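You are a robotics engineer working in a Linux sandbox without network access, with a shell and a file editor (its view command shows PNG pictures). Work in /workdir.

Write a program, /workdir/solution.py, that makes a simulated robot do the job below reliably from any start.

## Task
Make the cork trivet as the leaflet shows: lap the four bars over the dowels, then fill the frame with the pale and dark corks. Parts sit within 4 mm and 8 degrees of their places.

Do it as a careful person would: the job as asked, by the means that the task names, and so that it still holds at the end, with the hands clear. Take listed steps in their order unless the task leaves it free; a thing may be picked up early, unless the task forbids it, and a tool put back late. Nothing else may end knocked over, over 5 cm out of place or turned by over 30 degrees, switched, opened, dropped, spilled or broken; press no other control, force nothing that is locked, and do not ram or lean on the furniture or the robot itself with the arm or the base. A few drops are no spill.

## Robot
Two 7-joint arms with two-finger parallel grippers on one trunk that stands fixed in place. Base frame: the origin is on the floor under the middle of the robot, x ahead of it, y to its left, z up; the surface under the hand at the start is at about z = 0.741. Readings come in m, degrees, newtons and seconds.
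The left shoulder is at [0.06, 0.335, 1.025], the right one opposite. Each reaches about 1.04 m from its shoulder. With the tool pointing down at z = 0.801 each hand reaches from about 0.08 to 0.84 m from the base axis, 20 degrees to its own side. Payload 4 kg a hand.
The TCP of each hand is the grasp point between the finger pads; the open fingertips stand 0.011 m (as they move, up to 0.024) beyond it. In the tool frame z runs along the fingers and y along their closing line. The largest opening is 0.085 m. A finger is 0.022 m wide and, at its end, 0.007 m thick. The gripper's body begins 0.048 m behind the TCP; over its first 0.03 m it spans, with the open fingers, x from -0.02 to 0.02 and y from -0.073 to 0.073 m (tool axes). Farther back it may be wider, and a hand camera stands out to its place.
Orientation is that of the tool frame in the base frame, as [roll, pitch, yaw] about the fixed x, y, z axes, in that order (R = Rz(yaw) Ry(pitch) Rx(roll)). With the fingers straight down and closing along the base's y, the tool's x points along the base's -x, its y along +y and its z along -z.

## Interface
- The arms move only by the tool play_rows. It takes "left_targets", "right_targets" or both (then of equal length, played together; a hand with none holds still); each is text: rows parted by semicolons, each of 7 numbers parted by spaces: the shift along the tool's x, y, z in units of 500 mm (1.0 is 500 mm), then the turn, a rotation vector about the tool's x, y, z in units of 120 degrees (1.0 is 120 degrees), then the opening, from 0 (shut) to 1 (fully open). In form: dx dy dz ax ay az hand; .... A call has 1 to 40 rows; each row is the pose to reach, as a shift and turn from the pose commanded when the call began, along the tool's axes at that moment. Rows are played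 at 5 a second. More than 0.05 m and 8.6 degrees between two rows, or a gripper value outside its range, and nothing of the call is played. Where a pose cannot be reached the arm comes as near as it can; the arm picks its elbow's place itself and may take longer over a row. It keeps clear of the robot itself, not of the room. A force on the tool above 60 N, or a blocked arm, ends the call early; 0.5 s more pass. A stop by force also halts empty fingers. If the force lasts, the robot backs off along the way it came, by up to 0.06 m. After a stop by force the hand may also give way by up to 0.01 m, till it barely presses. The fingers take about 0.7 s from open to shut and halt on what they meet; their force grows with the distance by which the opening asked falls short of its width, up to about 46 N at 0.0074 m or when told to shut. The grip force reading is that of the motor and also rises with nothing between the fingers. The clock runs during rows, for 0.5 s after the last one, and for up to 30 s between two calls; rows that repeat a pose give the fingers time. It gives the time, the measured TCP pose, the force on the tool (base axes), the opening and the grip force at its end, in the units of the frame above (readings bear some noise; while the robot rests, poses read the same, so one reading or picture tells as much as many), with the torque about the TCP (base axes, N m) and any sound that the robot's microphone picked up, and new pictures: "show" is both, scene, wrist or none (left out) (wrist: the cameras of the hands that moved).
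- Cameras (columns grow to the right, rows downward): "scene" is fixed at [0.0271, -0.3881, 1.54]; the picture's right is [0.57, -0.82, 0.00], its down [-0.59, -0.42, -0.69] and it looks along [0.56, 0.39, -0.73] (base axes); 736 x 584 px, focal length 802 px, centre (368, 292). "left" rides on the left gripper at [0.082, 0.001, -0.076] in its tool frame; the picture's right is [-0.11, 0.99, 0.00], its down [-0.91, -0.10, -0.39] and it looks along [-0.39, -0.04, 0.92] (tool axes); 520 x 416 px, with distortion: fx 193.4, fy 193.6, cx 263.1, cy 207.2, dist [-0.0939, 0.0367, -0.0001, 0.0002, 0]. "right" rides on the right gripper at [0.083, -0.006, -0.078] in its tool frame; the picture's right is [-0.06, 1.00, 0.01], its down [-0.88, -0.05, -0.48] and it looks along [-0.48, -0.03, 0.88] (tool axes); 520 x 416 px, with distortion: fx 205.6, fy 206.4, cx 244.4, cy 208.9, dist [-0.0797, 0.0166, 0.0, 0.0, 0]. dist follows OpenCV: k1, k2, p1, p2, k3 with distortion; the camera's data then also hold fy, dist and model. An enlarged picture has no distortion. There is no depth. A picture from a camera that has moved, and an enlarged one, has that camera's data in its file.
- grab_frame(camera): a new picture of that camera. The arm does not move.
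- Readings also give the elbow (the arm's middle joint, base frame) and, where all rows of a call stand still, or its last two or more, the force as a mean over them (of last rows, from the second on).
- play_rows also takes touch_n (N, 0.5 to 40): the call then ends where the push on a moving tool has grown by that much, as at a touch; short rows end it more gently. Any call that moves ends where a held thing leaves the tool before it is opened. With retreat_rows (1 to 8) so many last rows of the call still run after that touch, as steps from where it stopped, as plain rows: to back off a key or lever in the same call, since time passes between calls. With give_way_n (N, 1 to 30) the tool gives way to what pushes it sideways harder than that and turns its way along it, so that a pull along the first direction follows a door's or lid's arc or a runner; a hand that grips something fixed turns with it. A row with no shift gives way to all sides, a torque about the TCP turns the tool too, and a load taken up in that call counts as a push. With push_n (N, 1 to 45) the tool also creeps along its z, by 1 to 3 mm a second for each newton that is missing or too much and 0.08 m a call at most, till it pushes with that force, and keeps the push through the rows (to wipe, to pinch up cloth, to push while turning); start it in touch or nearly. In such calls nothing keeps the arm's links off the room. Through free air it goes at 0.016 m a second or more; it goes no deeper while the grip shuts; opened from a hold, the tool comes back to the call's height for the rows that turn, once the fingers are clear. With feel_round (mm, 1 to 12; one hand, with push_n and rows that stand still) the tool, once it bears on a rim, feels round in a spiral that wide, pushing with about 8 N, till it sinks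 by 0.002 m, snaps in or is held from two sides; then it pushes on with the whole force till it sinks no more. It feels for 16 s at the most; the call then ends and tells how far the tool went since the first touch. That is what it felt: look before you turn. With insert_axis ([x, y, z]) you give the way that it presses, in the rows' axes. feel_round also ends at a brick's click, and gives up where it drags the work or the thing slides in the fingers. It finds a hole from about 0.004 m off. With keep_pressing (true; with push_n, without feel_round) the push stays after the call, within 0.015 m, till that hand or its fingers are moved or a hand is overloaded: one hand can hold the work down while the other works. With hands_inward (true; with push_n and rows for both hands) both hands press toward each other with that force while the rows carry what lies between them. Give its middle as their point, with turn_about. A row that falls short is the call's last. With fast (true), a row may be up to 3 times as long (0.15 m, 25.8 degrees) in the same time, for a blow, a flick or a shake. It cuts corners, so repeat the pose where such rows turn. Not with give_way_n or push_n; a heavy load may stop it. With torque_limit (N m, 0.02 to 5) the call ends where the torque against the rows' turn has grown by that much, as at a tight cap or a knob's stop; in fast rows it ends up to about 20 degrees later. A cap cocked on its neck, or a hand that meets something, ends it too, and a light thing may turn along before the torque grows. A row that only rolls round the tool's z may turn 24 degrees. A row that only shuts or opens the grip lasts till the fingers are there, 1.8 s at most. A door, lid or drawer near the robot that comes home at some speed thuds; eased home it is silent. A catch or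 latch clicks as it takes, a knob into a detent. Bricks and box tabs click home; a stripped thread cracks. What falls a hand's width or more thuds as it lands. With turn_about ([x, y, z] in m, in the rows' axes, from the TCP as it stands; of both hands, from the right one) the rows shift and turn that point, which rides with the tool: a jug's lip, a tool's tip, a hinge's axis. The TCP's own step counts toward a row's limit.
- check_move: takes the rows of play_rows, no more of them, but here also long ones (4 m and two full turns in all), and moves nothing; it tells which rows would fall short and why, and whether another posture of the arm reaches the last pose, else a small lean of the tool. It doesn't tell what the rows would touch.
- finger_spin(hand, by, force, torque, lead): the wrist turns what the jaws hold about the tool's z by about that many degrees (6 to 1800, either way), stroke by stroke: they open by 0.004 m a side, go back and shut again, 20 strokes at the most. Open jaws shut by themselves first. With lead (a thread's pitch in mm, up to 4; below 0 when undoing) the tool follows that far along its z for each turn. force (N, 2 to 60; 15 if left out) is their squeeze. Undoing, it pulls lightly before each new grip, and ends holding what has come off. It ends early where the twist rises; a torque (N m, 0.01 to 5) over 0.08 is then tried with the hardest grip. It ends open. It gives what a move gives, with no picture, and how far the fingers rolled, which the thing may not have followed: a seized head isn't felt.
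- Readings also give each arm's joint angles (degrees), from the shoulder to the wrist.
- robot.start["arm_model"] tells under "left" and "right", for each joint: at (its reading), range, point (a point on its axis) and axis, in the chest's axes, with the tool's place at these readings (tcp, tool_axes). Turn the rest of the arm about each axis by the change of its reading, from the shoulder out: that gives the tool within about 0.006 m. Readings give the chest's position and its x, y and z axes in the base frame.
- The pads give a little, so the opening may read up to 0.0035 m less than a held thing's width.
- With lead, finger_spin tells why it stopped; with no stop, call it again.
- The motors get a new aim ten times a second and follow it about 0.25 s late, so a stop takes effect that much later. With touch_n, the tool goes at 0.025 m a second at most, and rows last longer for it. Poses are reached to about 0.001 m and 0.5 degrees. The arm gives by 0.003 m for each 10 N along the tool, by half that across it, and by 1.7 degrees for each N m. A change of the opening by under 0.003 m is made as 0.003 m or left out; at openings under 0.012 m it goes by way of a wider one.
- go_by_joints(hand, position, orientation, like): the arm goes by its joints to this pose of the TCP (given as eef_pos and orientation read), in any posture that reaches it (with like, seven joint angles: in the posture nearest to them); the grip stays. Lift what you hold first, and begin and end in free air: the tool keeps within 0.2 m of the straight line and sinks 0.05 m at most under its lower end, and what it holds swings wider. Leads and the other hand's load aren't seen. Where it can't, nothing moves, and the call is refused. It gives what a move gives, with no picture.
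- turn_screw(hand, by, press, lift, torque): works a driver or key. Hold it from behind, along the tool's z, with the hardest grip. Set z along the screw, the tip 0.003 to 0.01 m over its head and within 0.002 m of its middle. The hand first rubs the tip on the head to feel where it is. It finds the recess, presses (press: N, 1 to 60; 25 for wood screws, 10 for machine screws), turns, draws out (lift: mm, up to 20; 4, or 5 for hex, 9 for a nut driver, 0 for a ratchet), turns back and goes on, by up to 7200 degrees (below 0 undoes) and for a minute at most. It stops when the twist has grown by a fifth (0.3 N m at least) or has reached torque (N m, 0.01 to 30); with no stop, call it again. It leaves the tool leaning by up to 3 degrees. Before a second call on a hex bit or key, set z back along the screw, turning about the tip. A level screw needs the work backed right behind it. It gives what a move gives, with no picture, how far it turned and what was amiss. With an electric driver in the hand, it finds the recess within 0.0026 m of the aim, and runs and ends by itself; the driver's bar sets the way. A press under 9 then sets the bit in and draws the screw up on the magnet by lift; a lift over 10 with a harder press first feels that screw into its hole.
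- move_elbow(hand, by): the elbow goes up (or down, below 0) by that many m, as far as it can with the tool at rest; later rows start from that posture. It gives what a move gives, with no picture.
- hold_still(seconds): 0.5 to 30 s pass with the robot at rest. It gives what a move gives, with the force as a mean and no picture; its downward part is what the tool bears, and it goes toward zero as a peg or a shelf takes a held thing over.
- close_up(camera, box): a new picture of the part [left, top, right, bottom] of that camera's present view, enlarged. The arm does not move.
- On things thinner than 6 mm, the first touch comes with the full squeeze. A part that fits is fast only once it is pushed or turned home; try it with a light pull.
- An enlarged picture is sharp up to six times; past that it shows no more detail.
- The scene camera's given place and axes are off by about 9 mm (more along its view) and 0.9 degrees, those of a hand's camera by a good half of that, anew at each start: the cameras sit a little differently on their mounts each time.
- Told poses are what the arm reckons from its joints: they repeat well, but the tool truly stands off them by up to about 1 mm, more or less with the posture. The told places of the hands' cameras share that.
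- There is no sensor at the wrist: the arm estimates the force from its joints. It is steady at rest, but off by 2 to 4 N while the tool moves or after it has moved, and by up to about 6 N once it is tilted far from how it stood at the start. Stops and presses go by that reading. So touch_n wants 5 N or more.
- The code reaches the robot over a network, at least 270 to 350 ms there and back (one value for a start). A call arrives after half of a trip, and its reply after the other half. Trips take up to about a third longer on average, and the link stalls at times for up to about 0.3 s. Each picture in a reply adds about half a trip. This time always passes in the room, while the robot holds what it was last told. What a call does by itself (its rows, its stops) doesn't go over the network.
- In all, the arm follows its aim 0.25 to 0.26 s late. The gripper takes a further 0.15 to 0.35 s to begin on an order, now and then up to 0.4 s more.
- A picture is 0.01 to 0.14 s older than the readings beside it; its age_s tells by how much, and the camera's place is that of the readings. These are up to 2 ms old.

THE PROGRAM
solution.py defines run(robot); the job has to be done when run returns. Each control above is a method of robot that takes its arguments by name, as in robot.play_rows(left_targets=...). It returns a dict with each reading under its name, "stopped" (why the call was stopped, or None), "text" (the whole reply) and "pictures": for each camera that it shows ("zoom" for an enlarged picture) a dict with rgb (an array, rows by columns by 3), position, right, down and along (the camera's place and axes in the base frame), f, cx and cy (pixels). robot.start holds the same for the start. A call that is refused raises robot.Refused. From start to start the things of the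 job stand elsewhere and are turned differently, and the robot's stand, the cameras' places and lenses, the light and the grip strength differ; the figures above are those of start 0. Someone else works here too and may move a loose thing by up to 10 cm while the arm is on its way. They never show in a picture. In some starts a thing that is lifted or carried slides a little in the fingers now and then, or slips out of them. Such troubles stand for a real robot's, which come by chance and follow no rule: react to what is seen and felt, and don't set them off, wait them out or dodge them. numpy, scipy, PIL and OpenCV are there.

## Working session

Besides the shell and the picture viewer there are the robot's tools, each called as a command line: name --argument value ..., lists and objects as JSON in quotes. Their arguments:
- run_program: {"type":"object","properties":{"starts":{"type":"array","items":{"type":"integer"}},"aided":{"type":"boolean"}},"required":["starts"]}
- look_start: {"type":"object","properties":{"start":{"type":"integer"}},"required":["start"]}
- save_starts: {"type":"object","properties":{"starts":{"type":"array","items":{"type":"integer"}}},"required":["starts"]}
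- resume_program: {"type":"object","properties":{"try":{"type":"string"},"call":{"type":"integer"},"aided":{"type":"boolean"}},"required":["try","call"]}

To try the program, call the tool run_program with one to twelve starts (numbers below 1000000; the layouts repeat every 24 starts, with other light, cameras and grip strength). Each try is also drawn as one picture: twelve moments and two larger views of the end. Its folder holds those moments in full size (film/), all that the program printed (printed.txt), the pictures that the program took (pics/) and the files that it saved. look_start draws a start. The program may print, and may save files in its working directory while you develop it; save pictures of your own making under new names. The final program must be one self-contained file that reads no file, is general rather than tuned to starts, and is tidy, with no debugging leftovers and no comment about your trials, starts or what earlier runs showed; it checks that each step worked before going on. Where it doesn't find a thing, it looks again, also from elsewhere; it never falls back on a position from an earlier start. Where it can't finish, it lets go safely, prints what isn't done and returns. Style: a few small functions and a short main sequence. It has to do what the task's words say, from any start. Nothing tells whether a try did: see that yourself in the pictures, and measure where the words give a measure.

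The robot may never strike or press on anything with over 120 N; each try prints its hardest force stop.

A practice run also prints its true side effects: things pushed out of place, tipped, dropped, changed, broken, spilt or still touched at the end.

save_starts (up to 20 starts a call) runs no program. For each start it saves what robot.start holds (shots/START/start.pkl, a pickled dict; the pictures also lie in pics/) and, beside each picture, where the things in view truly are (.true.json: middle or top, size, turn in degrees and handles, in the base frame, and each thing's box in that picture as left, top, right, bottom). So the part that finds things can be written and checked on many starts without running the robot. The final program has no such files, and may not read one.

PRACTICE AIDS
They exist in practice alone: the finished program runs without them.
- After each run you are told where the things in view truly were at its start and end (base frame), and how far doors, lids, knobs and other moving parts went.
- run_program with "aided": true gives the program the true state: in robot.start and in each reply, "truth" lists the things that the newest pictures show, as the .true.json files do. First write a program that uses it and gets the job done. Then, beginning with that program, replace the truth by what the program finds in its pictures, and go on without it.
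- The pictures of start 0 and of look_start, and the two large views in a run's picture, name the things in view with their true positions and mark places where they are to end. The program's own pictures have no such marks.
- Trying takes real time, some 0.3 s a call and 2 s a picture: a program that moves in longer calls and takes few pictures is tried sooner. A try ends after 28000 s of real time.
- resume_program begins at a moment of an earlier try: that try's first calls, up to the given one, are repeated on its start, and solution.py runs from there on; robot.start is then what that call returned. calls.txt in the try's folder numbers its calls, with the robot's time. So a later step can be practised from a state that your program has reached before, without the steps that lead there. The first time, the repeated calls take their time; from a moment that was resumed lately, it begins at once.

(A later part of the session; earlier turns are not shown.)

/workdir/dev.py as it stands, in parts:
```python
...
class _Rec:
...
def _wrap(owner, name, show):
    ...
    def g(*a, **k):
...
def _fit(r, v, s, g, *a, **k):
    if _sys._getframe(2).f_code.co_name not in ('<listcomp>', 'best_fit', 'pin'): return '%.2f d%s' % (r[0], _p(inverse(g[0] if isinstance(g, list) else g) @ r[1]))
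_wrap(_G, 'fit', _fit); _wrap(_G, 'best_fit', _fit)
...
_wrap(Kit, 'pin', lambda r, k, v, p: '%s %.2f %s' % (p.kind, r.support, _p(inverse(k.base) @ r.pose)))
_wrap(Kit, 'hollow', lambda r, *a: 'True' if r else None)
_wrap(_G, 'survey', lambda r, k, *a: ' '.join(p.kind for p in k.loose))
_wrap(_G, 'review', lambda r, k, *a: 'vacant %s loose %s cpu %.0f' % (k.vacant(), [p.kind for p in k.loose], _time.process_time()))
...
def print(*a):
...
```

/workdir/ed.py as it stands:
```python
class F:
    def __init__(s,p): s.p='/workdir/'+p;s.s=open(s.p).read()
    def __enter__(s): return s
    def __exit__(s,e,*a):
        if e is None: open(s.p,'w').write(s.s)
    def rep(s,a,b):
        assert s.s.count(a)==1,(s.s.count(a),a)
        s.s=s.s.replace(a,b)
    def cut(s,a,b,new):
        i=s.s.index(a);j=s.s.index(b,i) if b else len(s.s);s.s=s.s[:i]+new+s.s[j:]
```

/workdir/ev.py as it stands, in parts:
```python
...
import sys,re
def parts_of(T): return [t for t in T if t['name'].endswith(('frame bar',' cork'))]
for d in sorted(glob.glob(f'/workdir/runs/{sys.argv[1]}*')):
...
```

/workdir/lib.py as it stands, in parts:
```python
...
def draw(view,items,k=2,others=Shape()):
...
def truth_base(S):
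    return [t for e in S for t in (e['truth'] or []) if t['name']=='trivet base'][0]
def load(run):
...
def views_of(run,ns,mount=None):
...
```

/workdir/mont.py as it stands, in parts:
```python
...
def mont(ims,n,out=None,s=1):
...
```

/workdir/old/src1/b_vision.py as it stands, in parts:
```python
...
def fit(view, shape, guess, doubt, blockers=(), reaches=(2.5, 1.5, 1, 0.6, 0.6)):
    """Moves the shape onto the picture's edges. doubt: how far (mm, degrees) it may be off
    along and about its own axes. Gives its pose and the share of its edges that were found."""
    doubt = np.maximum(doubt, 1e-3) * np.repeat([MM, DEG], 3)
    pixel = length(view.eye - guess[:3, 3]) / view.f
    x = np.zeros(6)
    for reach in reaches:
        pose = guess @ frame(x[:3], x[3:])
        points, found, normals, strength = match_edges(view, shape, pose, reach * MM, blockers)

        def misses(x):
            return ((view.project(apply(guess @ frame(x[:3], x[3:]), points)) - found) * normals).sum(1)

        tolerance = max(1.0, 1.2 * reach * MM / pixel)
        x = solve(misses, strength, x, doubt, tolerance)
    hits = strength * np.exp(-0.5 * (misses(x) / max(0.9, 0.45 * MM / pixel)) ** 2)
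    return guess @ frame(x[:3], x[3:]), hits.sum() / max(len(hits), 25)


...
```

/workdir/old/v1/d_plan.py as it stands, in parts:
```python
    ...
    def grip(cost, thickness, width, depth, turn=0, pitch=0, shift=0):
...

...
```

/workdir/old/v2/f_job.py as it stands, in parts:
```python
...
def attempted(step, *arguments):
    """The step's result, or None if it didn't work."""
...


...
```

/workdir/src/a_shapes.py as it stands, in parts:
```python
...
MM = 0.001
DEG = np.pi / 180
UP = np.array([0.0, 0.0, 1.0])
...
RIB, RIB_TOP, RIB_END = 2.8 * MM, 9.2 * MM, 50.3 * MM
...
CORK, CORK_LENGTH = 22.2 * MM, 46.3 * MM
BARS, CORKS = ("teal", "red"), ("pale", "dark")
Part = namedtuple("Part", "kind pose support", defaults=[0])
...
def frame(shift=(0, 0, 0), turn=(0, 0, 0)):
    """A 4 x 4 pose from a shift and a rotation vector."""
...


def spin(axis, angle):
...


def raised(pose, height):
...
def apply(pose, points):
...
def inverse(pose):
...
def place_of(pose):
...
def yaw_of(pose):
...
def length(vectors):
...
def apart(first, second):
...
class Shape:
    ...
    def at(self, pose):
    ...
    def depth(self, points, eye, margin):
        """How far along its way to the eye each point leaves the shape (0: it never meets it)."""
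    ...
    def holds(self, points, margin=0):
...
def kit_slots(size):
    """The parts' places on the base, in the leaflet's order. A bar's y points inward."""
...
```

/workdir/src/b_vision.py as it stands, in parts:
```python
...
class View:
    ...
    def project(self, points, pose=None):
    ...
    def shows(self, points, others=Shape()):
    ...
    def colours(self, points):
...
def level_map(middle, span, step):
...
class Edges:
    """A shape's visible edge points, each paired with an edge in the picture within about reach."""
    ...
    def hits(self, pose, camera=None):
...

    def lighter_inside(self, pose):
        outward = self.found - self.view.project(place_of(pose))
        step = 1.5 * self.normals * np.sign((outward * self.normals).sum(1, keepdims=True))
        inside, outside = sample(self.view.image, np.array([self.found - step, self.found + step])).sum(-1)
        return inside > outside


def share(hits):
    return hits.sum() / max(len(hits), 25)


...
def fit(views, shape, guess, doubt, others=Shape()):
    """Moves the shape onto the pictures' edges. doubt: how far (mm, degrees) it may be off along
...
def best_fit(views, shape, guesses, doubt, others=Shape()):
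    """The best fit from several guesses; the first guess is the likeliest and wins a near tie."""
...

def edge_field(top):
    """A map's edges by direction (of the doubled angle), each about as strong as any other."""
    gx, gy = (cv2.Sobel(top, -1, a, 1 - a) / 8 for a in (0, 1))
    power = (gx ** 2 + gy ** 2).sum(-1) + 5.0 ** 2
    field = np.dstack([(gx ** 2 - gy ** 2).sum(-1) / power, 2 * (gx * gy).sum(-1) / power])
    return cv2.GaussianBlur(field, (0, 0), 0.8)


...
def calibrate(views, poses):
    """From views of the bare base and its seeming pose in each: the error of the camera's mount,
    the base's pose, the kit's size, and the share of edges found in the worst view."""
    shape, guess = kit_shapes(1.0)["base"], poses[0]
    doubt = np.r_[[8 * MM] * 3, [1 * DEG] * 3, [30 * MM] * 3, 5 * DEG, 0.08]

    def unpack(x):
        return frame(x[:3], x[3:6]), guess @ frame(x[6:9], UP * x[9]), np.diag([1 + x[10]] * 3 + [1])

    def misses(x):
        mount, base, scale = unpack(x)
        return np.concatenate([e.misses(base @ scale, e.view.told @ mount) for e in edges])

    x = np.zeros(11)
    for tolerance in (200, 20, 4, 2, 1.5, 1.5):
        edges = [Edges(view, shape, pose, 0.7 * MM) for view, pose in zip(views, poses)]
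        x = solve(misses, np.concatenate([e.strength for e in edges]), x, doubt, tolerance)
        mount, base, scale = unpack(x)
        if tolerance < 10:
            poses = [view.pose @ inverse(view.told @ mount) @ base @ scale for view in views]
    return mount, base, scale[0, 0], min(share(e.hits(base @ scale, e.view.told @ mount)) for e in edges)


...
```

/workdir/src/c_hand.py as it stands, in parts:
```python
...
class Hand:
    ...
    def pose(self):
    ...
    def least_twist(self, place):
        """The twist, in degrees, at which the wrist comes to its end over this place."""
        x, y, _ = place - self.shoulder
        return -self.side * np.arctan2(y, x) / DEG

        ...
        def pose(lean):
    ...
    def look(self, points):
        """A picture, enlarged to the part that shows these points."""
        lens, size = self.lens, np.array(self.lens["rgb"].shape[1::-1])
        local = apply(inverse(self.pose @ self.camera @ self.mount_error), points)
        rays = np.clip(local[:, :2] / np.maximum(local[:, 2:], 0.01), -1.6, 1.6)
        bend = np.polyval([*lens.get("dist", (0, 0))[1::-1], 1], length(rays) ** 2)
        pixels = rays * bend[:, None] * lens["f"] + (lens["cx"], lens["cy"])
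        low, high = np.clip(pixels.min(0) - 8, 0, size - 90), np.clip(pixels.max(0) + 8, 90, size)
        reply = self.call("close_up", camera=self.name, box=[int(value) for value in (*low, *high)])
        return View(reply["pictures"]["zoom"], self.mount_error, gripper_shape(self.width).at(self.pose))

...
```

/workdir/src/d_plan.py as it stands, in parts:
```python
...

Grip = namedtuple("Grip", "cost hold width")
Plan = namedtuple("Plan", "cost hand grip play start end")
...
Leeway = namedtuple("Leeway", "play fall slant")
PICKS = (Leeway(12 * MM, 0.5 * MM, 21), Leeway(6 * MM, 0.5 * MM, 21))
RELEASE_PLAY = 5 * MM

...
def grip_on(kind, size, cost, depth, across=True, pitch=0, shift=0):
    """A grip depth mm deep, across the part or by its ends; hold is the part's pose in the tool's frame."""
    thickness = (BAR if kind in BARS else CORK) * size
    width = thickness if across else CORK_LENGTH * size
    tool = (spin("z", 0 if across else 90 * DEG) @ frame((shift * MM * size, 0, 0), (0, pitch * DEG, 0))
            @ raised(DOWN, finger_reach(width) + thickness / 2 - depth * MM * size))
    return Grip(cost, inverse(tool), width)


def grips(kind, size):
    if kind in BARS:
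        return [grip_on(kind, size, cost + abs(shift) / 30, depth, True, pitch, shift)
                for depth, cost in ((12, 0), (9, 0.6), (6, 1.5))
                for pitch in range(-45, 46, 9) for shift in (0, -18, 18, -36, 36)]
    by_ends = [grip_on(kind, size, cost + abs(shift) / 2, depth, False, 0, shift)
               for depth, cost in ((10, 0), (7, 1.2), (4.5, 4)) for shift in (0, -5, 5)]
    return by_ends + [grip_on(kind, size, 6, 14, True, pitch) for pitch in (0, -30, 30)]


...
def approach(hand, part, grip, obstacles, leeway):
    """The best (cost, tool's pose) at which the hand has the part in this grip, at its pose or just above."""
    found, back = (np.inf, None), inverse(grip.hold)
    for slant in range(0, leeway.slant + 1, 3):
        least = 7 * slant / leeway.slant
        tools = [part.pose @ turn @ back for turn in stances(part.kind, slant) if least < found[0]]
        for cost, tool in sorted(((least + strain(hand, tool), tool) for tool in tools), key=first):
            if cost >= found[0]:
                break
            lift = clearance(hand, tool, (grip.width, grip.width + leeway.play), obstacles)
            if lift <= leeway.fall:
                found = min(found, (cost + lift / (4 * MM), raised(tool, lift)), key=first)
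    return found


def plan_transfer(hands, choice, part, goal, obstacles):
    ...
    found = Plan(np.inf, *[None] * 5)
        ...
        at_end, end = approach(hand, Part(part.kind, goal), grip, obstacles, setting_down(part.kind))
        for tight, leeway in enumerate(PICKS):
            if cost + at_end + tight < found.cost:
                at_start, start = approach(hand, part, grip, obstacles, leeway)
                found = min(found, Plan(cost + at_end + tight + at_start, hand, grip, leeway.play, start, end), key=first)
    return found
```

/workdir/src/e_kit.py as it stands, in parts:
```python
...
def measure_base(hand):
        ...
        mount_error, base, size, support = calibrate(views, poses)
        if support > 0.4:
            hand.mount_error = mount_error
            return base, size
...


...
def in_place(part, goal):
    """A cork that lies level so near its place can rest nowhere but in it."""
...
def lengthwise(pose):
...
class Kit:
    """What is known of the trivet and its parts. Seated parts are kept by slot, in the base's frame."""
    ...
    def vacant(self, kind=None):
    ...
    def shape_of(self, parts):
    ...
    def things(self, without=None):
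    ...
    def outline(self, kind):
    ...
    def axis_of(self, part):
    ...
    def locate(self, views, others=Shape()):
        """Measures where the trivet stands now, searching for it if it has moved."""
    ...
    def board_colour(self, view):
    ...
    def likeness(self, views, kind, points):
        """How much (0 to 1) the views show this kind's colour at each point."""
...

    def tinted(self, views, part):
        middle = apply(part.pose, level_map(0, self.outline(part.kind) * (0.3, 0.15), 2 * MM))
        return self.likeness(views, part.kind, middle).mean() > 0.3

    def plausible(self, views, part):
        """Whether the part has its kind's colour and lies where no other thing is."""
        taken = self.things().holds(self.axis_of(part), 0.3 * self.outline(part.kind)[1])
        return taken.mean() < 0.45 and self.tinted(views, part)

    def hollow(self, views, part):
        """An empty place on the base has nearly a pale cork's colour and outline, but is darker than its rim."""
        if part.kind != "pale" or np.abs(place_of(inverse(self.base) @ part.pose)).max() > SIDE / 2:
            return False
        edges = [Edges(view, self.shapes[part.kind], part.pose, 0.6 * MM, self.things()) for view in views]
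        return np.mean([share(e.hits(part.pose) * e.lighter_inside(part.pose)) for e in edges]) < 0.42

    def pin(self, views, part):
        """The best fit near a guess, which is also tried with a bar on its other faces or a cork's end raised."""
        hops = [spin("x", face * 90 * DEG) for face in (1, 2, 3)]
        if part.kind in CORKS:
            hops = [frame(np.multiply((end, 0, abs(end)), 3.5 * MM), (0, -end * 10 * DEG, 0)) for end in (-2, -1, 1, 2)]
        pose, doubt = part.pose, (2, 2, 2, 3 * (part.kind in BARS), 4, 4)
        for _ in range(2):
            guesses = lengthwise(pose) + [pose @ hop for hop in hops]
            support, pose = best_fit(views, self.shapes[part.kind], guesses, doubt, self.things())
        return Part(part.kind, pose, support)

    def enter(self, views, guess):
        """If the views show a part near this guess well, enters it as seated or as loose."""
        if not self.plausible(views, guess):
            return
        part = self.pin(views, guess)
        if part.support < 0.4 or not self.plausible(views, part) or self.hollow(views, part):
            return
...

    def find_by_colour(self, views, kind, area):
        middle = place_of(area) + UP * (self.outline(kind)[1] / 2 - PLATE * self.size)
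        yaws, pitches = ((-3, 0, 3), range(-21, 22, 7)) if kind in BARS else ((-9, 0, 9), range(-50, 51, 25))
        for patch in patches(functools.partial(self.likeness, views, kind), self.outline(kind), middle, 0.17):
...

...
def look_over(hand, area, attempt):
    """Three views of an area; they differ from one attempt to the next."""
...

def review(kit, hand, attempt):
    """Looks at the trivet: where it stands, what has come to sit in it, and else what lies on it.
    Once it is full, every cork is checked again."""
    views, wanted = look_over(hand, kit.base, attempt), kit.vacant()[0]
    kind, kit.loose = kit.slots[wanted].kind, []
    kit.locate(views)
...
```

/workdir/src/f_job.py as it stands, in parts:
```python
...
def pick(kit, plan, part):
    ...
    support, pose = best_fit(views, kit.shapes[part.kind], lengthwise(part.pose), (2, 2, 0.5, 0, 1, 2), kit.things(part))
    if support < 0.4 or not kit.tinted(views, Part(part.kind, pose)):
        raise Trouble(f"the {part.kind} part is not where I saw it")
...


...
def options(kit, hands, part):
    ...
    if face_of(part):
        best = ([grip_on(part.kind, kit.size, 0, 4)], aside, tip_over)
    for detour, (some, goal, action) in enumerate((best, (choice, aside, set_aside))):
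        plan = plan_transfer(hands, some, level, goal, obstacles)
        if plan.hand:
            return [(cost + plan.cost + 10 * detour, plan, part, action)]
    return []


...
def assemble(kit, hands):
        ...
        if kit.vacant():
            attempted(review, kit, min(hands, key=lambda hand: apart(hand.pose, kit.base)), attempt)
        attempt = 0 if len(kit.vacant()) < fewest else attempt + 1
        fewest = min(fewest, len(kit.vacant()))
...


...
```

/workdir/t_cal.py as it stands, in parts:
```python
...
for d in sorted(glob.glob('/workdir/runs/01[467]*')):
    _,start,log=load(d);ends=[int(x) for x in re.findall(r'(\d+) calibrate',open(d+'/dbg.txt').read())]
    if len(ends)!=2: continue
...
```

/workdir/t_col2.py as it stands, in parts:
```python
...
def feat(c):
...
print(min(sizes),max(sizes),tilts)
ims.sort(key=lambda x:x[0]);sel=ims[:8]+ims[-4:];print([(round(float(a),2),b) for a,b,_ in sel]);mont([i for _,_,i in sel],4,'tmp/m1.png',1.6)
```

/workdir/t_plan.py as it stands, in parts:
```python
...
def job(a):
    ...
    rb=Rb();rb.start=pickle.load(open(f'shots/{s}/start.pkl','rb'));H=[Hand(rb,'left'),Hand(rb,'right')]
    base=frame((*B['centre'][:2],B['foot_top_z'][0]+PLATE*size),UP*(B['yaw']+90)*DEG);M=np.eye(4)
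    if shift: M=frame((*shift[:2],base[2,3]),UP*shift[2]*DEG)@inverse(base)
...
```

```bash
cd /workdir && python - <<'E'
from ed import F
with F('src/b_vision.py') as f:
    f.rep("min(share(e.hits(base @ scale, e.view.told @ mount)) for e in edges)","np.mean([share(e.hits(base @ scale, e.view.told @ mount)) for e in edges])")
    f.rep("edges found in the worst view.","its edges that were found.")
with F('src/e_kit.py') as f:
    f.rep("if support > 0.4:\n            hand.mount","if support > 0.58:\n            hand.mount")
with F('src/c_hand.py') as f:
    f.rep("return -self.side * np.arctan2(y, x) / DEG","return self.side * np.arctan2(y, x) / DEG")
E
cat > bench.py <<'E'
from lib import *
import re,ast,os
def nums(s): return np.array(s.split(),float)
def pose6(v): return frame(v[:3]*MM,v[3:]*DEG)
def cases(pattern):
    for d in sorted(glob.glob(f'/workdir/runs/{pattern}*')):
        _,start,log=load(d);txt=open(d+'/dbg.txt').read()
        cal=re.findall(r'mount \[(.*?)\] base \[(.*?)\] L (\S+)',txt)
        if len(cal)!=2 or 'truth' not in start: continue
        mounts={h:pose6(nums(c[0])) for h,c in zip(('right','left'),cal)};b=[pose6(nums(c[1])) for c in cal]
        home=raised(b[0],(b[1]-b[0])[2,3]/2);size=np.mean([float(c[2]) for c in cal])/133;before=list(range(12))
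        for n,vac in re.findall(r'(\d+) review <\w+> vacant (\[.*?\])',txt):
            n=int(n);ns=[k for k in range(1,n+1) if log[k-1][0]=='close_up'][-3:];T={}
            for k in ns:
                for t in log[k-1][2]['truth']: T[t['name'],tuple(t['centre'])]=t
            T=list(T.values());B=[t for t in T if t['name']=='trivet base'][0]
            base=frame((*B['centre'][:2],home[2,3]),UP*((B['yaw']+45)%90-45)*DEG)
            P=[dict(kind=t['name'].split()[0],p=apply(inverse(base),t['centre'])*1e3,yaw=(t['yaw']-yaw_of(base)/DEG)%180,h=np.diff(t['foot_top_z'])[0]*1e3) for t in T if t['name'].endswith(('frame bar',' cork'))]
            state=[]
            for s in kit_slots(size):
                c=[(length(p['p']-place_of(s.pose)*1e3),abs(p['p'][2]-s.pose[2,3]*1e3),abs((p['yaw']-yaw_of(s.pose)/DEG+90)%180-90),p['kind']==s.kind,i) for i,p in enumerate(P)]
                e=min(c) if c else (99,);ok=e[0]<4.5 and e[1]<2 and e[2]<8 and e[3]
                if ok: P[e[4]]['seated']=True
                state.append('S' if ok else 'x' if e[0]<32 and (e[0]<18 or e[1]>2) else '-')
            yield dict(d=d,name=d.split('/')[-1].replace('_start','/')+':%d'%n,ns=ns,mount=mounts[log[ns[-1]-1][1]['camera']],home=home,size=size,base=base,before=before,state=''.join(state),parts=P)
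            before=ast.literal_eval(vac)
def setup(c,vacant=None):
    kit=Kit(c['home'],c['size']);kit.base=c['base']
    kit.seated={i:s for i,s in enumerate(kit.slots) if i not in (c['before'] if vacant is None else vacant)}
    return kit,views_of(c['d'],c['ns'],c['mount'])
E
cat > t_feat.py <<'E'
from bench import *
from multiprocessing import Pool
cv2.setNumThreads(1)
def one(c):
    if c['state'][:4]!='SSSS': return []
    kit,V=setup(c,[i for i,s in enumerate(c['state']) if s!='S']);kit.locate(V);out=[]
    for i in range(4,12):
        if c['state'][i]=='x' or (i>=8 and c['state'][i]=='S'): continue
        keep=kit.seated.pop(i,None);g=Part('pale',kit.base@kit.slots[i].pose);th=kit.things()
        s,p=best_fit(V,kit.shapes['pale'],lengthwise(g.pose),(2,2,2,0,4,4),th)
        E=[Edges(v,kit.shapes['pale'],p,.6*MM,th) for v in V];hol=np.mean([share(e.hits(p)*e.lighter_inside(p)) for e in E])
        mid=apply(g.pose,level_map(0,kit.outline('pale')*(0.3,0.15),2*MM));tint=kit.likeness(V,'pale',mid).mean()
        ribs=apply(kit.base,np.array([[(a*u,(1-a)*u,RIB_TOP) for a in (0,1) for u in np.linspace(-.045,.045,31)]])*kit.size)
        top=mid+UP*CORK*kit.size/2
        cm=np.median([v.colours(mid).reshape(-1,3) for v in V],(0,1));cr=np.percentile(np.concatenate([v.colours(ribs)[v.shows(ribs+UP*MM,kit.shape_of(kit.slots[4:]).at(kit.base))] for v in V]),80,axis=0);cb=np.mean([kit.board_colour(v) for v in V],0)
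        R=CORK*kit.size/2;a,x=np.meshgrid(np.linspace(-50,50,22)*DEG,np.linspace(-.42,.42,40)*CORK_LENGTH*kit.size)
        S=apply(p,np.stack([x,R*np.sin(a),R*np.cos(a)],-1));G=[v.colours(S).sum(-1) for v in V];G=[np.log(q+10) for q in G]
        H=[(q-cv2.GaussianBlur(q,(0,0),3)).ravel() for q in G];ncc=np.corrcoef(H)[np.triu_indices(3,1)].mean();sd=np.std([q-q.mean() for q in G],0).mean()
        out.append((c['name'],i,c['state'][i]=='S',s,hol,tint,np.log(cm[1]/cb[1]),np.log(cm[1]/cr[1]),np.log(cm[0]/cm[1]*cb[1]/cb[0]),np.log(cm[0]/cm[1]*cr[1]/cr[0]),ncc,sd))
        if keep: kit.seated[i]=keep
    return out
if __name__=='__main__':
    R=sum(Pool(2).map(one,list(cases('01[467]'))[::2]),[]);pickle.dump(R,open('tmp/feat.pkl','wb'))
    X=np.array([r[3:] for r in R]);y=np.array([r[2] for r in R]);print(y.sum(),(~y).sum())
    for k,n in enumerate('sup hollow tint g/board g/rib rg/board rg/rib ncc sd'.split()): print(n,np.percentile(X[y,k],(0,2,50,98,100)).round(3).tolist(),np.percentile(X[~y,k],(0,2,50,98,100)).round(3).tolist())
E
export OMP_NUM_THREADS=1 OPENBLAS_NUM_THREADS=1; time python t_feat.py
```

```text
224 305
sup [0.608, 0.654, 0.784, 0.887, 0.896] [0.386, 0.486, 0.618, 0.746, 0.787]
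hollow [0.426, 0.532, 0.749, 0.874, 0.889] [0.031, 0.053, 0.147, 0.301, 0.452]
tint [0.411, 0.502, 0.905, 0.997, 1.0] [0.009, 0.025, 0.286, 0.755, 0.872]
g/board [0.103, 0.144, 0.29, 0.433, 0.483] [-0.154, -0.114, 0.076, 0.237, 0.284]
g/rib [-0.023, 0.026, 0.3, 0.784, 0.862] [-0.321, -0.294, -0.086, 0.197, 0.282]
rg/board [-0.289, -0.228, -0.054, 0.041, 0.046] [-0.108, -0.098, -0.055, 0.006, 0.017]
rg/rib [-0.269, -0.221, -0.056, 0.016, 0.025] [-0.081, -0.075, -0.022, 0.025, 0.033]
ncc [0.596, 0.669, 0.895, 0.95, 0.961] [-0.215, -0.1, 0.053, 0.3, 0.357]
sd [0.01, 0.011, 0.019, 0.054, 0.063] [0.154, 0.167, 0.229, 0.296, 0.328]
real	0m26.860s
user	0m51.725s
sys	0m0.308s
```

```bash
cd /workdir && python - <<'E'
from ed import F
with F('src/e_kit.py') as f:
    f.rep('def review(kit, hand, attempt):','def review(kit, views):')
    f.rep('''    views, wanted = look_over(hand, kit.base, attempt), kit.vacant()[0]
''','''    wanted = kit.vacant()[0]
''')
with F('src/f_job.py') as f:
    f.rep('''            attempted(review, kit, min(hands, key=lambda hand: apart(hand.pose, kit.base)), attempt)
''','''            nearest = min(hands, key=lambda hand: apart(hand.pose, kit.base))
            attempted(lambda: review(kit, look_over(nearest, kit.base, attempt)))
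''')
E
cat > t_feat2.py <<'E'
from bench import *
import lib
from multiprocessing import Pool
cv2.setNumThreads(1)
def feats(kit,V,part):
    p=part.pose;R=CORK*kit.size/2;_,y,z=apply(inverse(p),np.mean([v.eye for v in V],0))
    a,x=np.meshgrid(np.arctan2(y,z)+np.linspace(-50,50,22)*DEG,np.linspace(-.42,.42,40)*CORK_LENGTH*kit.size)
    S=apply(p,np.stack([x,R*np.sin(a),R*np.cos(a)],-1));G=[np.log(v.colours(S).sum(-1)+10) for v in V];th=kit.things()
    ok=np.all([v.shows(S,th) for v in V],0)
    if ok.mean()<.2: return [0,0,1,ok.mean()]
    H=[(q-cv2.GaussianBlur(q,(0,0),3))[ok] for q in G];t=np.triu_indices(3,1)
    return [np.corrcoef(H)[t].mean(),np.corrcoef([q[ok] for q in G])[t].mean(),np.std([q[ok]-q[ok].mean() for q in G],0).mean(),ok.mean()]
OUT=[];_pin=Kit.pin
def pin(kit,V,part):
    r=_pin(kit,V,part)
    if part.kind in CORKS:
        q=inverse(kit.base)@r.pose
        e=min([(length(p['p']-place_of(q)*1e3),abs((p['yaw']-yaw_of(q)/DEG+90)%180-90),p.get('seated',False)) for p in C['parts'] if p['kind']==part.kind]+[(99,0,False)])
        OUT.append((C['name'],part.kind,*e,r.support,*feats(kit,V,r),np.abs(place_of(q)).max()*1e3,abs(q[2,0])))
    return r
Kit.pin=pin
def one(c):
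    global C;C=c;OUT.clear()
    if not c['before'] or c['before'][0]<4: return []
    kit,V=setup(c);review(kit,V);return list(OUT)
if __name__=='__main__':
    R=sum(Pool(2).map(one,list(cases('01[467]')),1),[]);pickle.dump(R,open('tmp/feat2.pkl','wb'))
E
export OMP_NUM_THREADS=1 OPENBLAS_NUM_THREADS=1; time python t_feat2.py
cat > t_feat3.py <<'E'
import pickle,numpy as np
R=pickle.load(open('tmp/feat2.pkl','rb'))
for kind in ('pale','dark'):
    X=np.array([r[2:] for r in R if r[1]==kind],float)
    for n,m in (('seated',(X[:,0]<4)&(X[:,1]<8)&(X[:,2]>0)),('loose ok',(X[:,0]<4)&(X[:,1]<8)&(X[:,2]==0)),('near',(X[:,0]>=5)&(X[:,0]<12)),('ghost',X[:,0]>=12)):
        print(kind,n,m.sum(),*[k+str(np.percentile(X[m,3+i],(0,5,50,95,100)).round(2).tolist()) for i,k in enumerate(('sup','ncc','raw','sd'))])
E
python t_feat3.py
```

```text
pale seated 95 sup[0.59, 0.67, 0.79, 0.88, 0.9] ncc[0.63, 0.72, 0.9, 0.94, 0.96] raw[0.64, 0.78, 0.94, 0.98, 0.99] sd[0.01, 0.01, 0.02, 0.04, 0.09]
pale loose ok 31 sup[0.58, 0.59, 0.65, 0.77, 0.83] ncc[0.33, 0.66, 0.86, 0.93, 0.94] raw[0.5, 0.79, 0.92, 0.99, 0.99] sd[0.01, 0.02, 0.02, 0.03, 0.05]
pale near 14 sup[0.47, 0.47, 0.5, 0.55, 0.56] ncc[0.53, 0.57, 0.65, 0.79, 0.8] raw[0.34, 0.36, 0.6, 0.92, 0.92] sd[0.05, 0.05, 0.07, 0.1, 0.11]
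pale ghost 245 sup[0.18, 0.38, 0.61, 0.69, 0.81] ncc[-0.21, -0.11, 0.06, 0.31, 0.8] raw[-0.3, -0.21, 0.07, 0.35, 0.83] sd[0.03, 0.13, 0.24, 0.29, 0.31]
dark seated 86 sup[0.52, 0.56, 0.68, 0.79, 0.87] ncc[0.15, 0.24, 0.77, 0.87, 0.9] raw[0.6, 0.72, 0.88, 0.96, 0.98] sd[0.02, 0.02, 0.04, 0.05, 0.07]
dark loose ok 92 sup[0.62, 0.69, 0.81, 0.87, 0.88] ncc[0.27, 0.36, 0.63, 0.85, 0.94] raw[0.34, 0.71, 0.91, 0.96, 0.99] sd[0.01, 0.02, 0.02, 0.04, 0.07]
dark near 7 sup[0.36, 0.37, 0.41, 0.55, 0.55] ncc[0.1, 0.1, 0.22, 0.27, 0.27] raw[0.22, 0.24, 0.28, 0.5, 0.56] sd[0.11, 0.11, 0.12, 0.13, 0.14]
dark ghost 124 sup[0.23, 0.27, 0.37, 0.49, 0.56] ncc[-0.28, -0.18, -0.01, 0.13, 0.22] raw[-0.34, -0.28, -0.07, 0.45, 0.65] sd[0.05, 0.08, 0.14, 0.24, 1.0]
real	3m31.905s
user	6m53.126s
sys	0m3.148s
```

```bash
cd /workdir && python - <<'E'
import pickle,numpy as np
R=pickle.load(open('tmp/feat2.pkl','rb'))
def p(L):
    for r in L: print(r[0],r[1],np.round(r[2:],2).tolist())
    print()
p([r for r in R if '1042:628' in r[0]])
p(sorted([r for r in R if r[2]<4 and r[3]<8],key=lambda r:-r[8])[:7])
p(sorted([r for r in R if r[2]>=12 and r[5]>.4],key=lambda r:r[8])[:12])
E
```

```text
017/1042:628 dark [9.36, 13.78, 0.0, 0.55, 0.26, 0.28, 0.12, 1.0, 29.84, 0.0]
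017/1042:628 pale [2.2, 0.34, 1.0, 0.88, 0.9, 0.96, 0.02, 1.0, 40.32, 0.01]
017/1042:628 pale [1.82, 0.08, 1.0, 0.88, 0.93, 0.96, 0.02, 1.0, 26.49, 0.01]
017/1042:628 pale [1.74, 0.12, 1.0, 0.76, 0.91, 0.96, 0.02, 1.0, 40.95, 0.02]
017/1042:628 pale [2.1, 0.27, 1.0, 0.76, 0.94, 0.97, 0.02, 1.0, 27.93, 0.01]
017/1042:628 dark [1.71, 0.13, 1.0, 0.78, 0.84, 0.83, 0.03, 1.0, 39.45, 0.01]
017/1042:628 dark [2.34, 0.01, 1.0, 0.74, 0.77, 0.8, 0.03, 1.0, 28.0, 0.02]
017/1042:628 dark [1.36, 0.01, 1.0, 0.75, 0.71, 0.96, 0.05, 1.0, 39.89, 0.0]
017/1042:628 dark [9.36, 13.78, 0.0, 0.55, 0.26, 0.28, 0.12, 1.0, 29.84, 0.0]

017/78:569 pale [1.26, 0.17, 1.0, 0.77, 0.78, 0.82, 0.09, 1.0, 28.49, 0.03]
017/78:569 pale [1.09, 0.68, 1.0, 0.78, 0.8, 0.91, 0.07, 1.0, 40.28, 0.02]
017/1042:382 dark [1.71, 0.38, 0.0, 0.75, 0.4, 0.34, 0.07, 1.0, 118.5, 0.01]
016/73:385 dark [2.09, 0.56, 1.0, 0.67, 0.78, 0.93, 0.07, 1.0, 38.09, 0.02]
014/55:347 dark [0.58, 0.7, 1.0, 0.71, 0.78, 0.97, 0.06, 1.0, 36.24, 0.02]
014/75:295 dark [0.67, 0.72, 1.0, 0.71, 0.5, 0.89, 0.06, 1.0, 27.01, 0.04]
016/56:359 dark [1.44, 0.15, 1.0, 0.76, 0.79, 0.94, 0.06, 1.0, 38.63, 0.03]

017/1042:586 dark [14.26, 72.38, 0.0, 0.44, -0.01, 0.03, 0.05, 1.0, 110.8, 0.81]
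017/1042:457 dark [15.29, 78.07, 0.0, 0.48, 0.01, 0.35, 0.07, 1.0, 107.77, 0.79]
017/1042:512 dark [15.79, 76.76, 0.0, 0.5, 0.1, 0.46, 0.08, 1.0, 108.01, 0.79]
017/1042:535 dark [15.4, 75.59, 0.0, 0.49, 0.11, 0.55, 0.08, 1.0, 107.59, 0.79]
017/59:364 dark [17.91, 19.15, 0.0, 0.53, -0.08, -0.15, 0.08, 1.0, 127.88, 0.38]
017/59:413 dark [17.65, 12.57, 0.0, 0.46, 0.04, -0.05, 0.08, 1.0, 128.44, 0.42]
017/76:269 dark [12.54, 20.63, 0.0, 0.56, 0.02, -0.16, 0.09, 1.0, 131.79, 0.43]
017/1042:252 pale [20.15, 24.23, 0.0, 0.42, 0.38, 0.83, 0.09, 0.5, 185.4, 0.77]
017/77:275 dark [18.83, 22.7, 0.0, 0.52, 0.18, -0.11, 0.09, 0.81, 120.53, 0.41]
017/78:276 dark [26.45, 0.33, 0.0, 0.4, -0.03, 0.61, 0.11, 0.98, 190.92, 0.03]
017/78:319 dark [26.99, 0.95, 0.0, 0.42, -0.03, 0.6, 0.11, 0.96, 190.6, 0.03]
017/1042:252 dark [40.7, 0.82, 0.0, 0.43, -0.04, 0.06, 0.11, 1.0, 91.39, 0.02]
```

```bash
cd /workdir && python - <<'E'
from ed import F
with F('src/b_vision.py') as f:
    f.cut('\n    def lighter_inside','\n\ndef share','')
with F('src/e_kit.py') as f:
    f.cut('    def tinted(','    def enter(','''    def plausible(self, views, part):
        """Whether the part has its kind's colour and lies where no other thing is."""
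        middle = level_map(place_of(part.pose), 5 * MM, 2 * MM)
        taken = self.things().holds(self.axis_of(part), 0.3 * self.outline(part.kind)[1])
        return taken.mean() < 0.45 and self.tinted(views, part)

    def tinted(self, views, part):
        middle = apply(part.pose, level_map(0, self.outline(part.kind) * (0.3, 0.15), 2 * MM))
        return self.likeness(views, part.kind, middle).mean() > 0.3

    def pin(self, views, part):
        """The best fit near a guess, which is also tried with a bar on its other faces or a cork's end raised.
        An empty place on the base has a cork's outline, so a cork's speckles have to agree as well."""
        def settle(guess):
            support, pose = fit(views, shape, guess, (2, 2, 2, 3 * (kind in BARS), 4, 4), things)
            if kind in CORKS:
                support *= np.interp(agreement(views, shape, pose, things), (0.2, 0.65, 1), (0.1, 0.95, 1.05))
            return Part(kind, pose, support)

        kind, shape, things = part.kind, self.shapes[part.kind], self.things()
        hops = [spin("x", face * 90 * DEG) for face in (1, 2, 3)]
        if kind in CORKS:
            hops = [frame(np.multiply((k, 0, abs(k)), 3.5 * MM), (0, -k * 10 * DEG, 0)) for k in (-2, -1, 1, 2)]
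        for _ in range(2):
            fits = [settle(guess) for guess in lengthwise(part.pose) + [part.pose @ hop for hop in hops]]
            part = max(fits, key=lambda fitted: fitted.support + 0.03 * (fitted is fits[0]))
        return part

''')
    f.cut('        middle = level_map(place_of(part.pose), 5','    def pin(','''        middle = apply(part.pose, level_map(0, self.outline(part.kind) * (0.3, 0.15), 2 * MM))
        taken = self.things().holds(self.axis_of(part), 0.3 * self.outline(part.kind)[1])
        return taken.mean() < 0.45 and self.likeness(views, part.kind, middle).mean() > 0.3

''')
    f.rep(' or self.hollow(views, part)','')
    f.rep('((-9, 0, 9), range(-50, 51, 25))','((-9, 0, 9), (-50, -25, 0, 25, 50, 90))')
with F('src/b_vision.py') as f:
    f.rep('def edge_field(','''def agreement(views, shape, pose, others):
    """How alike (-1 to 1) the views show the shape's surface; they agree only where a surface truly is."""
    eye, shape = np.mean([view.eye for view in views], 0), shape.at(pose)
    behind = 2 * level_map(place_of(pose), 0.026, MM) - eye
    behind = behind[shape.depth(behind, eye, -2.5 * MM) > 0]
    surface = behind + shape.depth(behind, eye, MM / 2)[:, None] * (eye - behind)
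    for view in views:
        surface = surface[view.shows(surface, others)]
    if len(surface) < 80:
        return 0
    shades = [np.log(view.colours(surface[None])[0].sum(-1) + 10) for view in views]
    return np.nan_to_num(np.corrcoef(shades)[np.triu_indices(len(views), 1)]).mean()


def edge_field(''')
with F('src/d_plan.py') as f:
    f.rep('"cost hold width")','"cost hold width slant")')
    f.rep('''PICKS = (Leeway(12 * MM, 0.5 * MM, 21), Leeway(6 * MM, 0.5 * MM, 21))
RELEASE_PLAY = 5 * MM''','''PICK_PLAYS, RELEASE_PLAY = (12 * MM, 6 * MM), 5 * MM''')
    f.rep('return Grip(cost, inverse(tool), width)','return Grip(cost, inverse(tool), width, np.clip(np.arctan2((depth - 4) * MM, width / 2) / DEG, 0, 21))')
    f.rep('((10, 0), (7, 1.2), (4.5, 4))','((10, 0), (14, 1), (7, 1.2), (4.5, 4))')
    f.rep('''    for slant in range(0, leeway.slant + 1, 3):
        least = 7 * slant / leeway.slant
''','''    for slant in np.arange(0, leeway.slant + 1, 3):
        least = 7 * slant / (leeway.slant + 1)
''')
    f.rep('''        for tight, leeway in enumerate(PICKS):
            if cost + at_end + tight < found.cost:
                at_start, start = approach(hand, part, grip, obstacles, leeway)
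                found = min(found, Plan(cost + at_end + tight + at_start, hand, grip, leeway.play, start, end), key=first)
''','''        for tight, play in enumerate(PICK_PLAYS):
            if cost + at_end + tight < found.cost:
                at_start, start = approach(hand, part, grip, obstacles, Leeway(play, MM / 2, grip.slant))
                found = min(found, Plan(cost + at_end + tight + at_start, hand, grip, play, start, end), key=first)
''')
with F('src/f_job.py') as f:
    f.rep(' or not kit.tinted(views, Part(part.kind, pose))','')
    f.rep('''        best = ([grip_on(part.kind, kit.size, 0, 4)], aside, tip_over)
''','''        best = ([grip_on(part.kind, kit.size, 0, 4)], aside, tip_over)
    elif abs(part.pose[2, 0]) > np.sin(60 * DEG):
        leaning = aside @ frame(UP * 13 * MM, (0, 45 * DEG, 0))
        best = ([grip_on(part.kind, kit.size, 0, 0, pitch=90)], leaning, set_aside)
''')
with F('dev.py') as f:
    f.rep("_wrap(Kit, 'hollow', lambda r, *a: 'True' if r else None)\n","")
    f.rep("('<listcomp>', 'best_fit', 'pin')","('<listcomp>', 'best_fit', 'pin', 'settle')")
E
cat > t_rev.py <<'E'
from bench import *
import sys
from multiprocessing import Pool
cv2.setNumThreads(1)
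OUT=[];_pin=Kit.pin
def pin(kit,V,part):
    r=_pin(kit,V,part);q=inverse(kit.base)@r.pose
    e=min([(length(p['p']-place_of(q)*1e3),p.get('seated',False)) for p in C['parts'] if p['kind']==part.kind]+[(99,False)])
    OUT.append((C['name'],part.kind,*e,r.support,any(in_place(r,kit.base@s.pose) for s in kit.slots if s.kind==part.kind)));return r
Kit.pin=pin
def one(c):
    global C;C=c;OUT.clear()
    kit,V=setup(c);t=time.process_time();review(kit,V);o=[];kind=kit.slots[c['before'][0]].kind
    got=''.join('S' if i in kit.seated else '-' for i in range(12))
    if any((g=='S')!=(s=='S') for g,s,sl in zip(got,c['state'],kit.slots) if g=='S' or sl.kind==kind or len(c['before'])==1): o.append('SEATED %s true %s'%(got,c['state']))
    L=[(p,place_of(inverse(kit.base)@p.pose)*1e3) for p in kit.loose]
    if c['before'][0] in kit.vacant():
        for p,q in L:
            e=min([length(t['p']-q) for t in c['parts'] if t['kind']==p.kind]+[99])
            if e>4.5 and np.abs(q).max()<140: o.append('ghost %s %.2f %s e%.0f'%(p.kind,p.support,q.round(),e))
        for t_ in c['parts']:
            if not t_.get('seated') and np.abs(t_['p']).max()<120 and min([length(t_['p']-q) for p,q in L]+[99])>4.5: o.append('missed %s %s h%.0f'%(t_['kind'],t_['p'].round(),t_['h']))
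    if o: print(c['name'],kind,*o,flush=True)
    return list(OUT),time.process_time()-t
if __name__=='__main__':
    CS=[c for c in cases(sys.argv[1]) if len(sys.argv)<3 or any(a in c['name'] for a in sys.argv[2:])]
    R=Pool(2).map(one,CS,1);print(len(CS),'cases; cpu max',max(r[1] for r in R));R=sum((r[0] for r in R),[])
    for kind in BARS+CORKS:
        for n,f in (('seated',lambda r:r[2]<4.5 and r[3]),('loose',lambda r:r[2]<4.5 and not r[3]),('ghost in slot',lambda r:r[2]>=4.5 and r[5]),('ghost',lambda r:r[2]>=4.5 and not r[5])):
            x=[r[4] for r in R if r[1]==kind and f(r)]
            if x: print(kind,n,len(x),np.percentile(x,(0,5,50,95,100)).round(2))
E
export OMP_NUM_THREADS=1 OPENBLAS_NUM_THREADS=1; time python t_rev.py '01[467]'
```

```text
016/73:79 teal ghost red 0.52 [-47. 129.   3.] e39 missed pale [ -98. -117.    6.] h24
017/76:288 pale ghost dark 0.53 [  33. -121.   -9.] e56
017/78:54 teal SEATED S----------- true x-----------
017/78:79 teal SEATED S----------- true xx---------- ghost teal 0.56 [-62.   0.   7.] e8 missed teal [64. -0. 16.] h24 missed teal [-64.   0.  16.] h21
017/78:133 teal SEATED SS---------- true xS----------
017/78:99 teal SEATED S----------- true x----------- missed teal [63. -0. 16.] h25
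017/78:569 dark SEATED SSSSSSSSS-SS true SSSSSSSSSSSS
219 cases; cpu max 15.184788502000004
teal seated 26 [0.7  0.77 0.84 0.9  0.96]
teal loose 6 [0.81 0.81 0.83 0.88 0.9 ]
teal ghost in slot 1 [0.4 0.4 0.4 0.4 0.4]
teal ghost 14 [0.36 0.37 0.42 0.58 0.61]
red seated 26 [0.8  0.83 0.88 0.91 0.92]
red loose 12 [0.67 0.68 0.86 0.92 0.92]
red ghost 36 [0.17 0.24 0.42 0.69 0.71]
pale seated 95 [0.61 0.69 0.81 0.89 0.91]
pale loose 52 [0.54 0.61 0.67 0.8  0.87]
pale ghost in slot 77 [0.05 0.06 0.07 0.26 0.3 ]
pale ghost 195 [0.02 0.04 0.1  0.45 0.54]
dark seated 86 [0.52 0.57 0.69 0.8  0.87]
dark loose 129 [0.53 0.69 0.84 0.9  0.91]
dark ghost in slot 1 [0.54 0.54 0.54 0.54 0.54]
dark ghost 143 [0.02 0.03 0.04 0.27 0.53]
real	5m28.347s
user	10m43.053s
sys	0m4.710s
```

```bash
cd /workdir && cat > t_one.py <<'E'
from bench import *
import sys
_pin=Kit.pin
def pin(kit,V,part):
    r=_pin(kit,V,part);q=inverse(kit.base)@r.pose;g=inverse(kit.base)@part.pose
    if np.abs(place_of(q)).max()<.12: print('  ',part.kind,'%.2f'%r.support,(place_of(q)*1e3).round(1),Rotation.from_matrix(q[:3,:3]).as_euler('xyz',degrees=True).round(),'from',(place_of(g)*1e3).round(), 'agr %.2f'%agreement(V,kit.shapes[part.kind],r.pose,kit.things()))
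    return r
Kit.pin=pin;ims=[]
for a in sys.argv[1:]:
    c=[c for c in cases(a.split(':')[0].replace('/','_start')) if c['name']==a][0]
    print(a,c['state'],[(p['kind'],p['p'].round().tolist(),round(p['yaw']),round(p['h'])) for p in c['parts'] if not p.get('seated') and np.abs(p['p']).max()<120])
    kit,V=setup(c);review(kit,V);print('  ->',kit.vacant(),[p.kind for p in kit.loose])
    for v in V:
        im=draw(v,[(kit.shapes[p.kind],p.pose) for p in kit.loose],2);u=(v.project(place_of(kit.base))*2).astype(int);ims.append(cv2.getRectSubPix(im,(500,460),tuple(map(float,u))))
mont(ims,3,'tmp/m1.png',1)
E
python t_one.py 017/78:79 017/78:569 017/1042:628
```

```text
017/78:79 xx---------- [('teal', [64.0, -0.0, 16.0], 90, 24), ('teal', [-64.0, 0.0, 16.0], 90, 21)]
   teal 0.56 [-62.    0.5   7.4] [-172.   -0.  -90.] from [-62.   0.   8.] agr 0.62
  -> [1, 2, 3, 4, 5, 6, 7, 8, 9, 10, 11] ['teal', 'red', 'pale', 'dark', 'dark']
017/78:569 SSSSSSSSSSSS []
   dark 0.57 [-27.  -14.5  11.2] [   0.    2. -179.] from [-27. -14.  12.] agr 0.85
   pale 0.79 [ 40.3 -27.5  10.8] [  0.  -1. -91.] from [ 41. -27.  12.] agr 0.89
   pale 0.76 [ 12.7 -28.5  10.7] [  0.  -2. -90.] from [ 14. -27.  12.] agr 0.80
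   pale 0.61 [-41.1  27.3  11.5] [-0. -2. 90.] from [-41.  27.  12.] agr 0.92
   pale 0.61 [-13.5  27.1  11.9] [ 0. -3. 87.] from [-14.  27.  12.] agr 0.69
   dark 0.58 [28.2 41.5 11.2] [-0. -1.  1.] from [27. 41. 12.] agr 0.73
   dark 0.52 [28.4 15.4 13.8] [ 0. -8. -0.] from [27. 14. 12.] agr 0.65
   dark 0.68 [-26.4 -41.2  11.9] [  0.  -1. 180.] from [-27. -41.  12.] agr 0.95
   dark 0.57 [-27.  -14.5  11.2] [   0.    2. -179.] from [-27. -14.  12.] agr 0.85
  -> [9] ['dark']
017/1042:628 SSSSSSSSSSSx [('dark', [-31.0, -9.0, 20.0], 166, 43)]
   dark 0.39 [-31.2 -13.3  17.2] [  0. -17. 178.] from [-27. -13.  11.] agr 0.63
   dark 0.69 [-29.8  -9.4  19.6] [  1.  22. -14.] from [-31.  -9.  20.] agr 0.92
  -> [11] ['dark']
```

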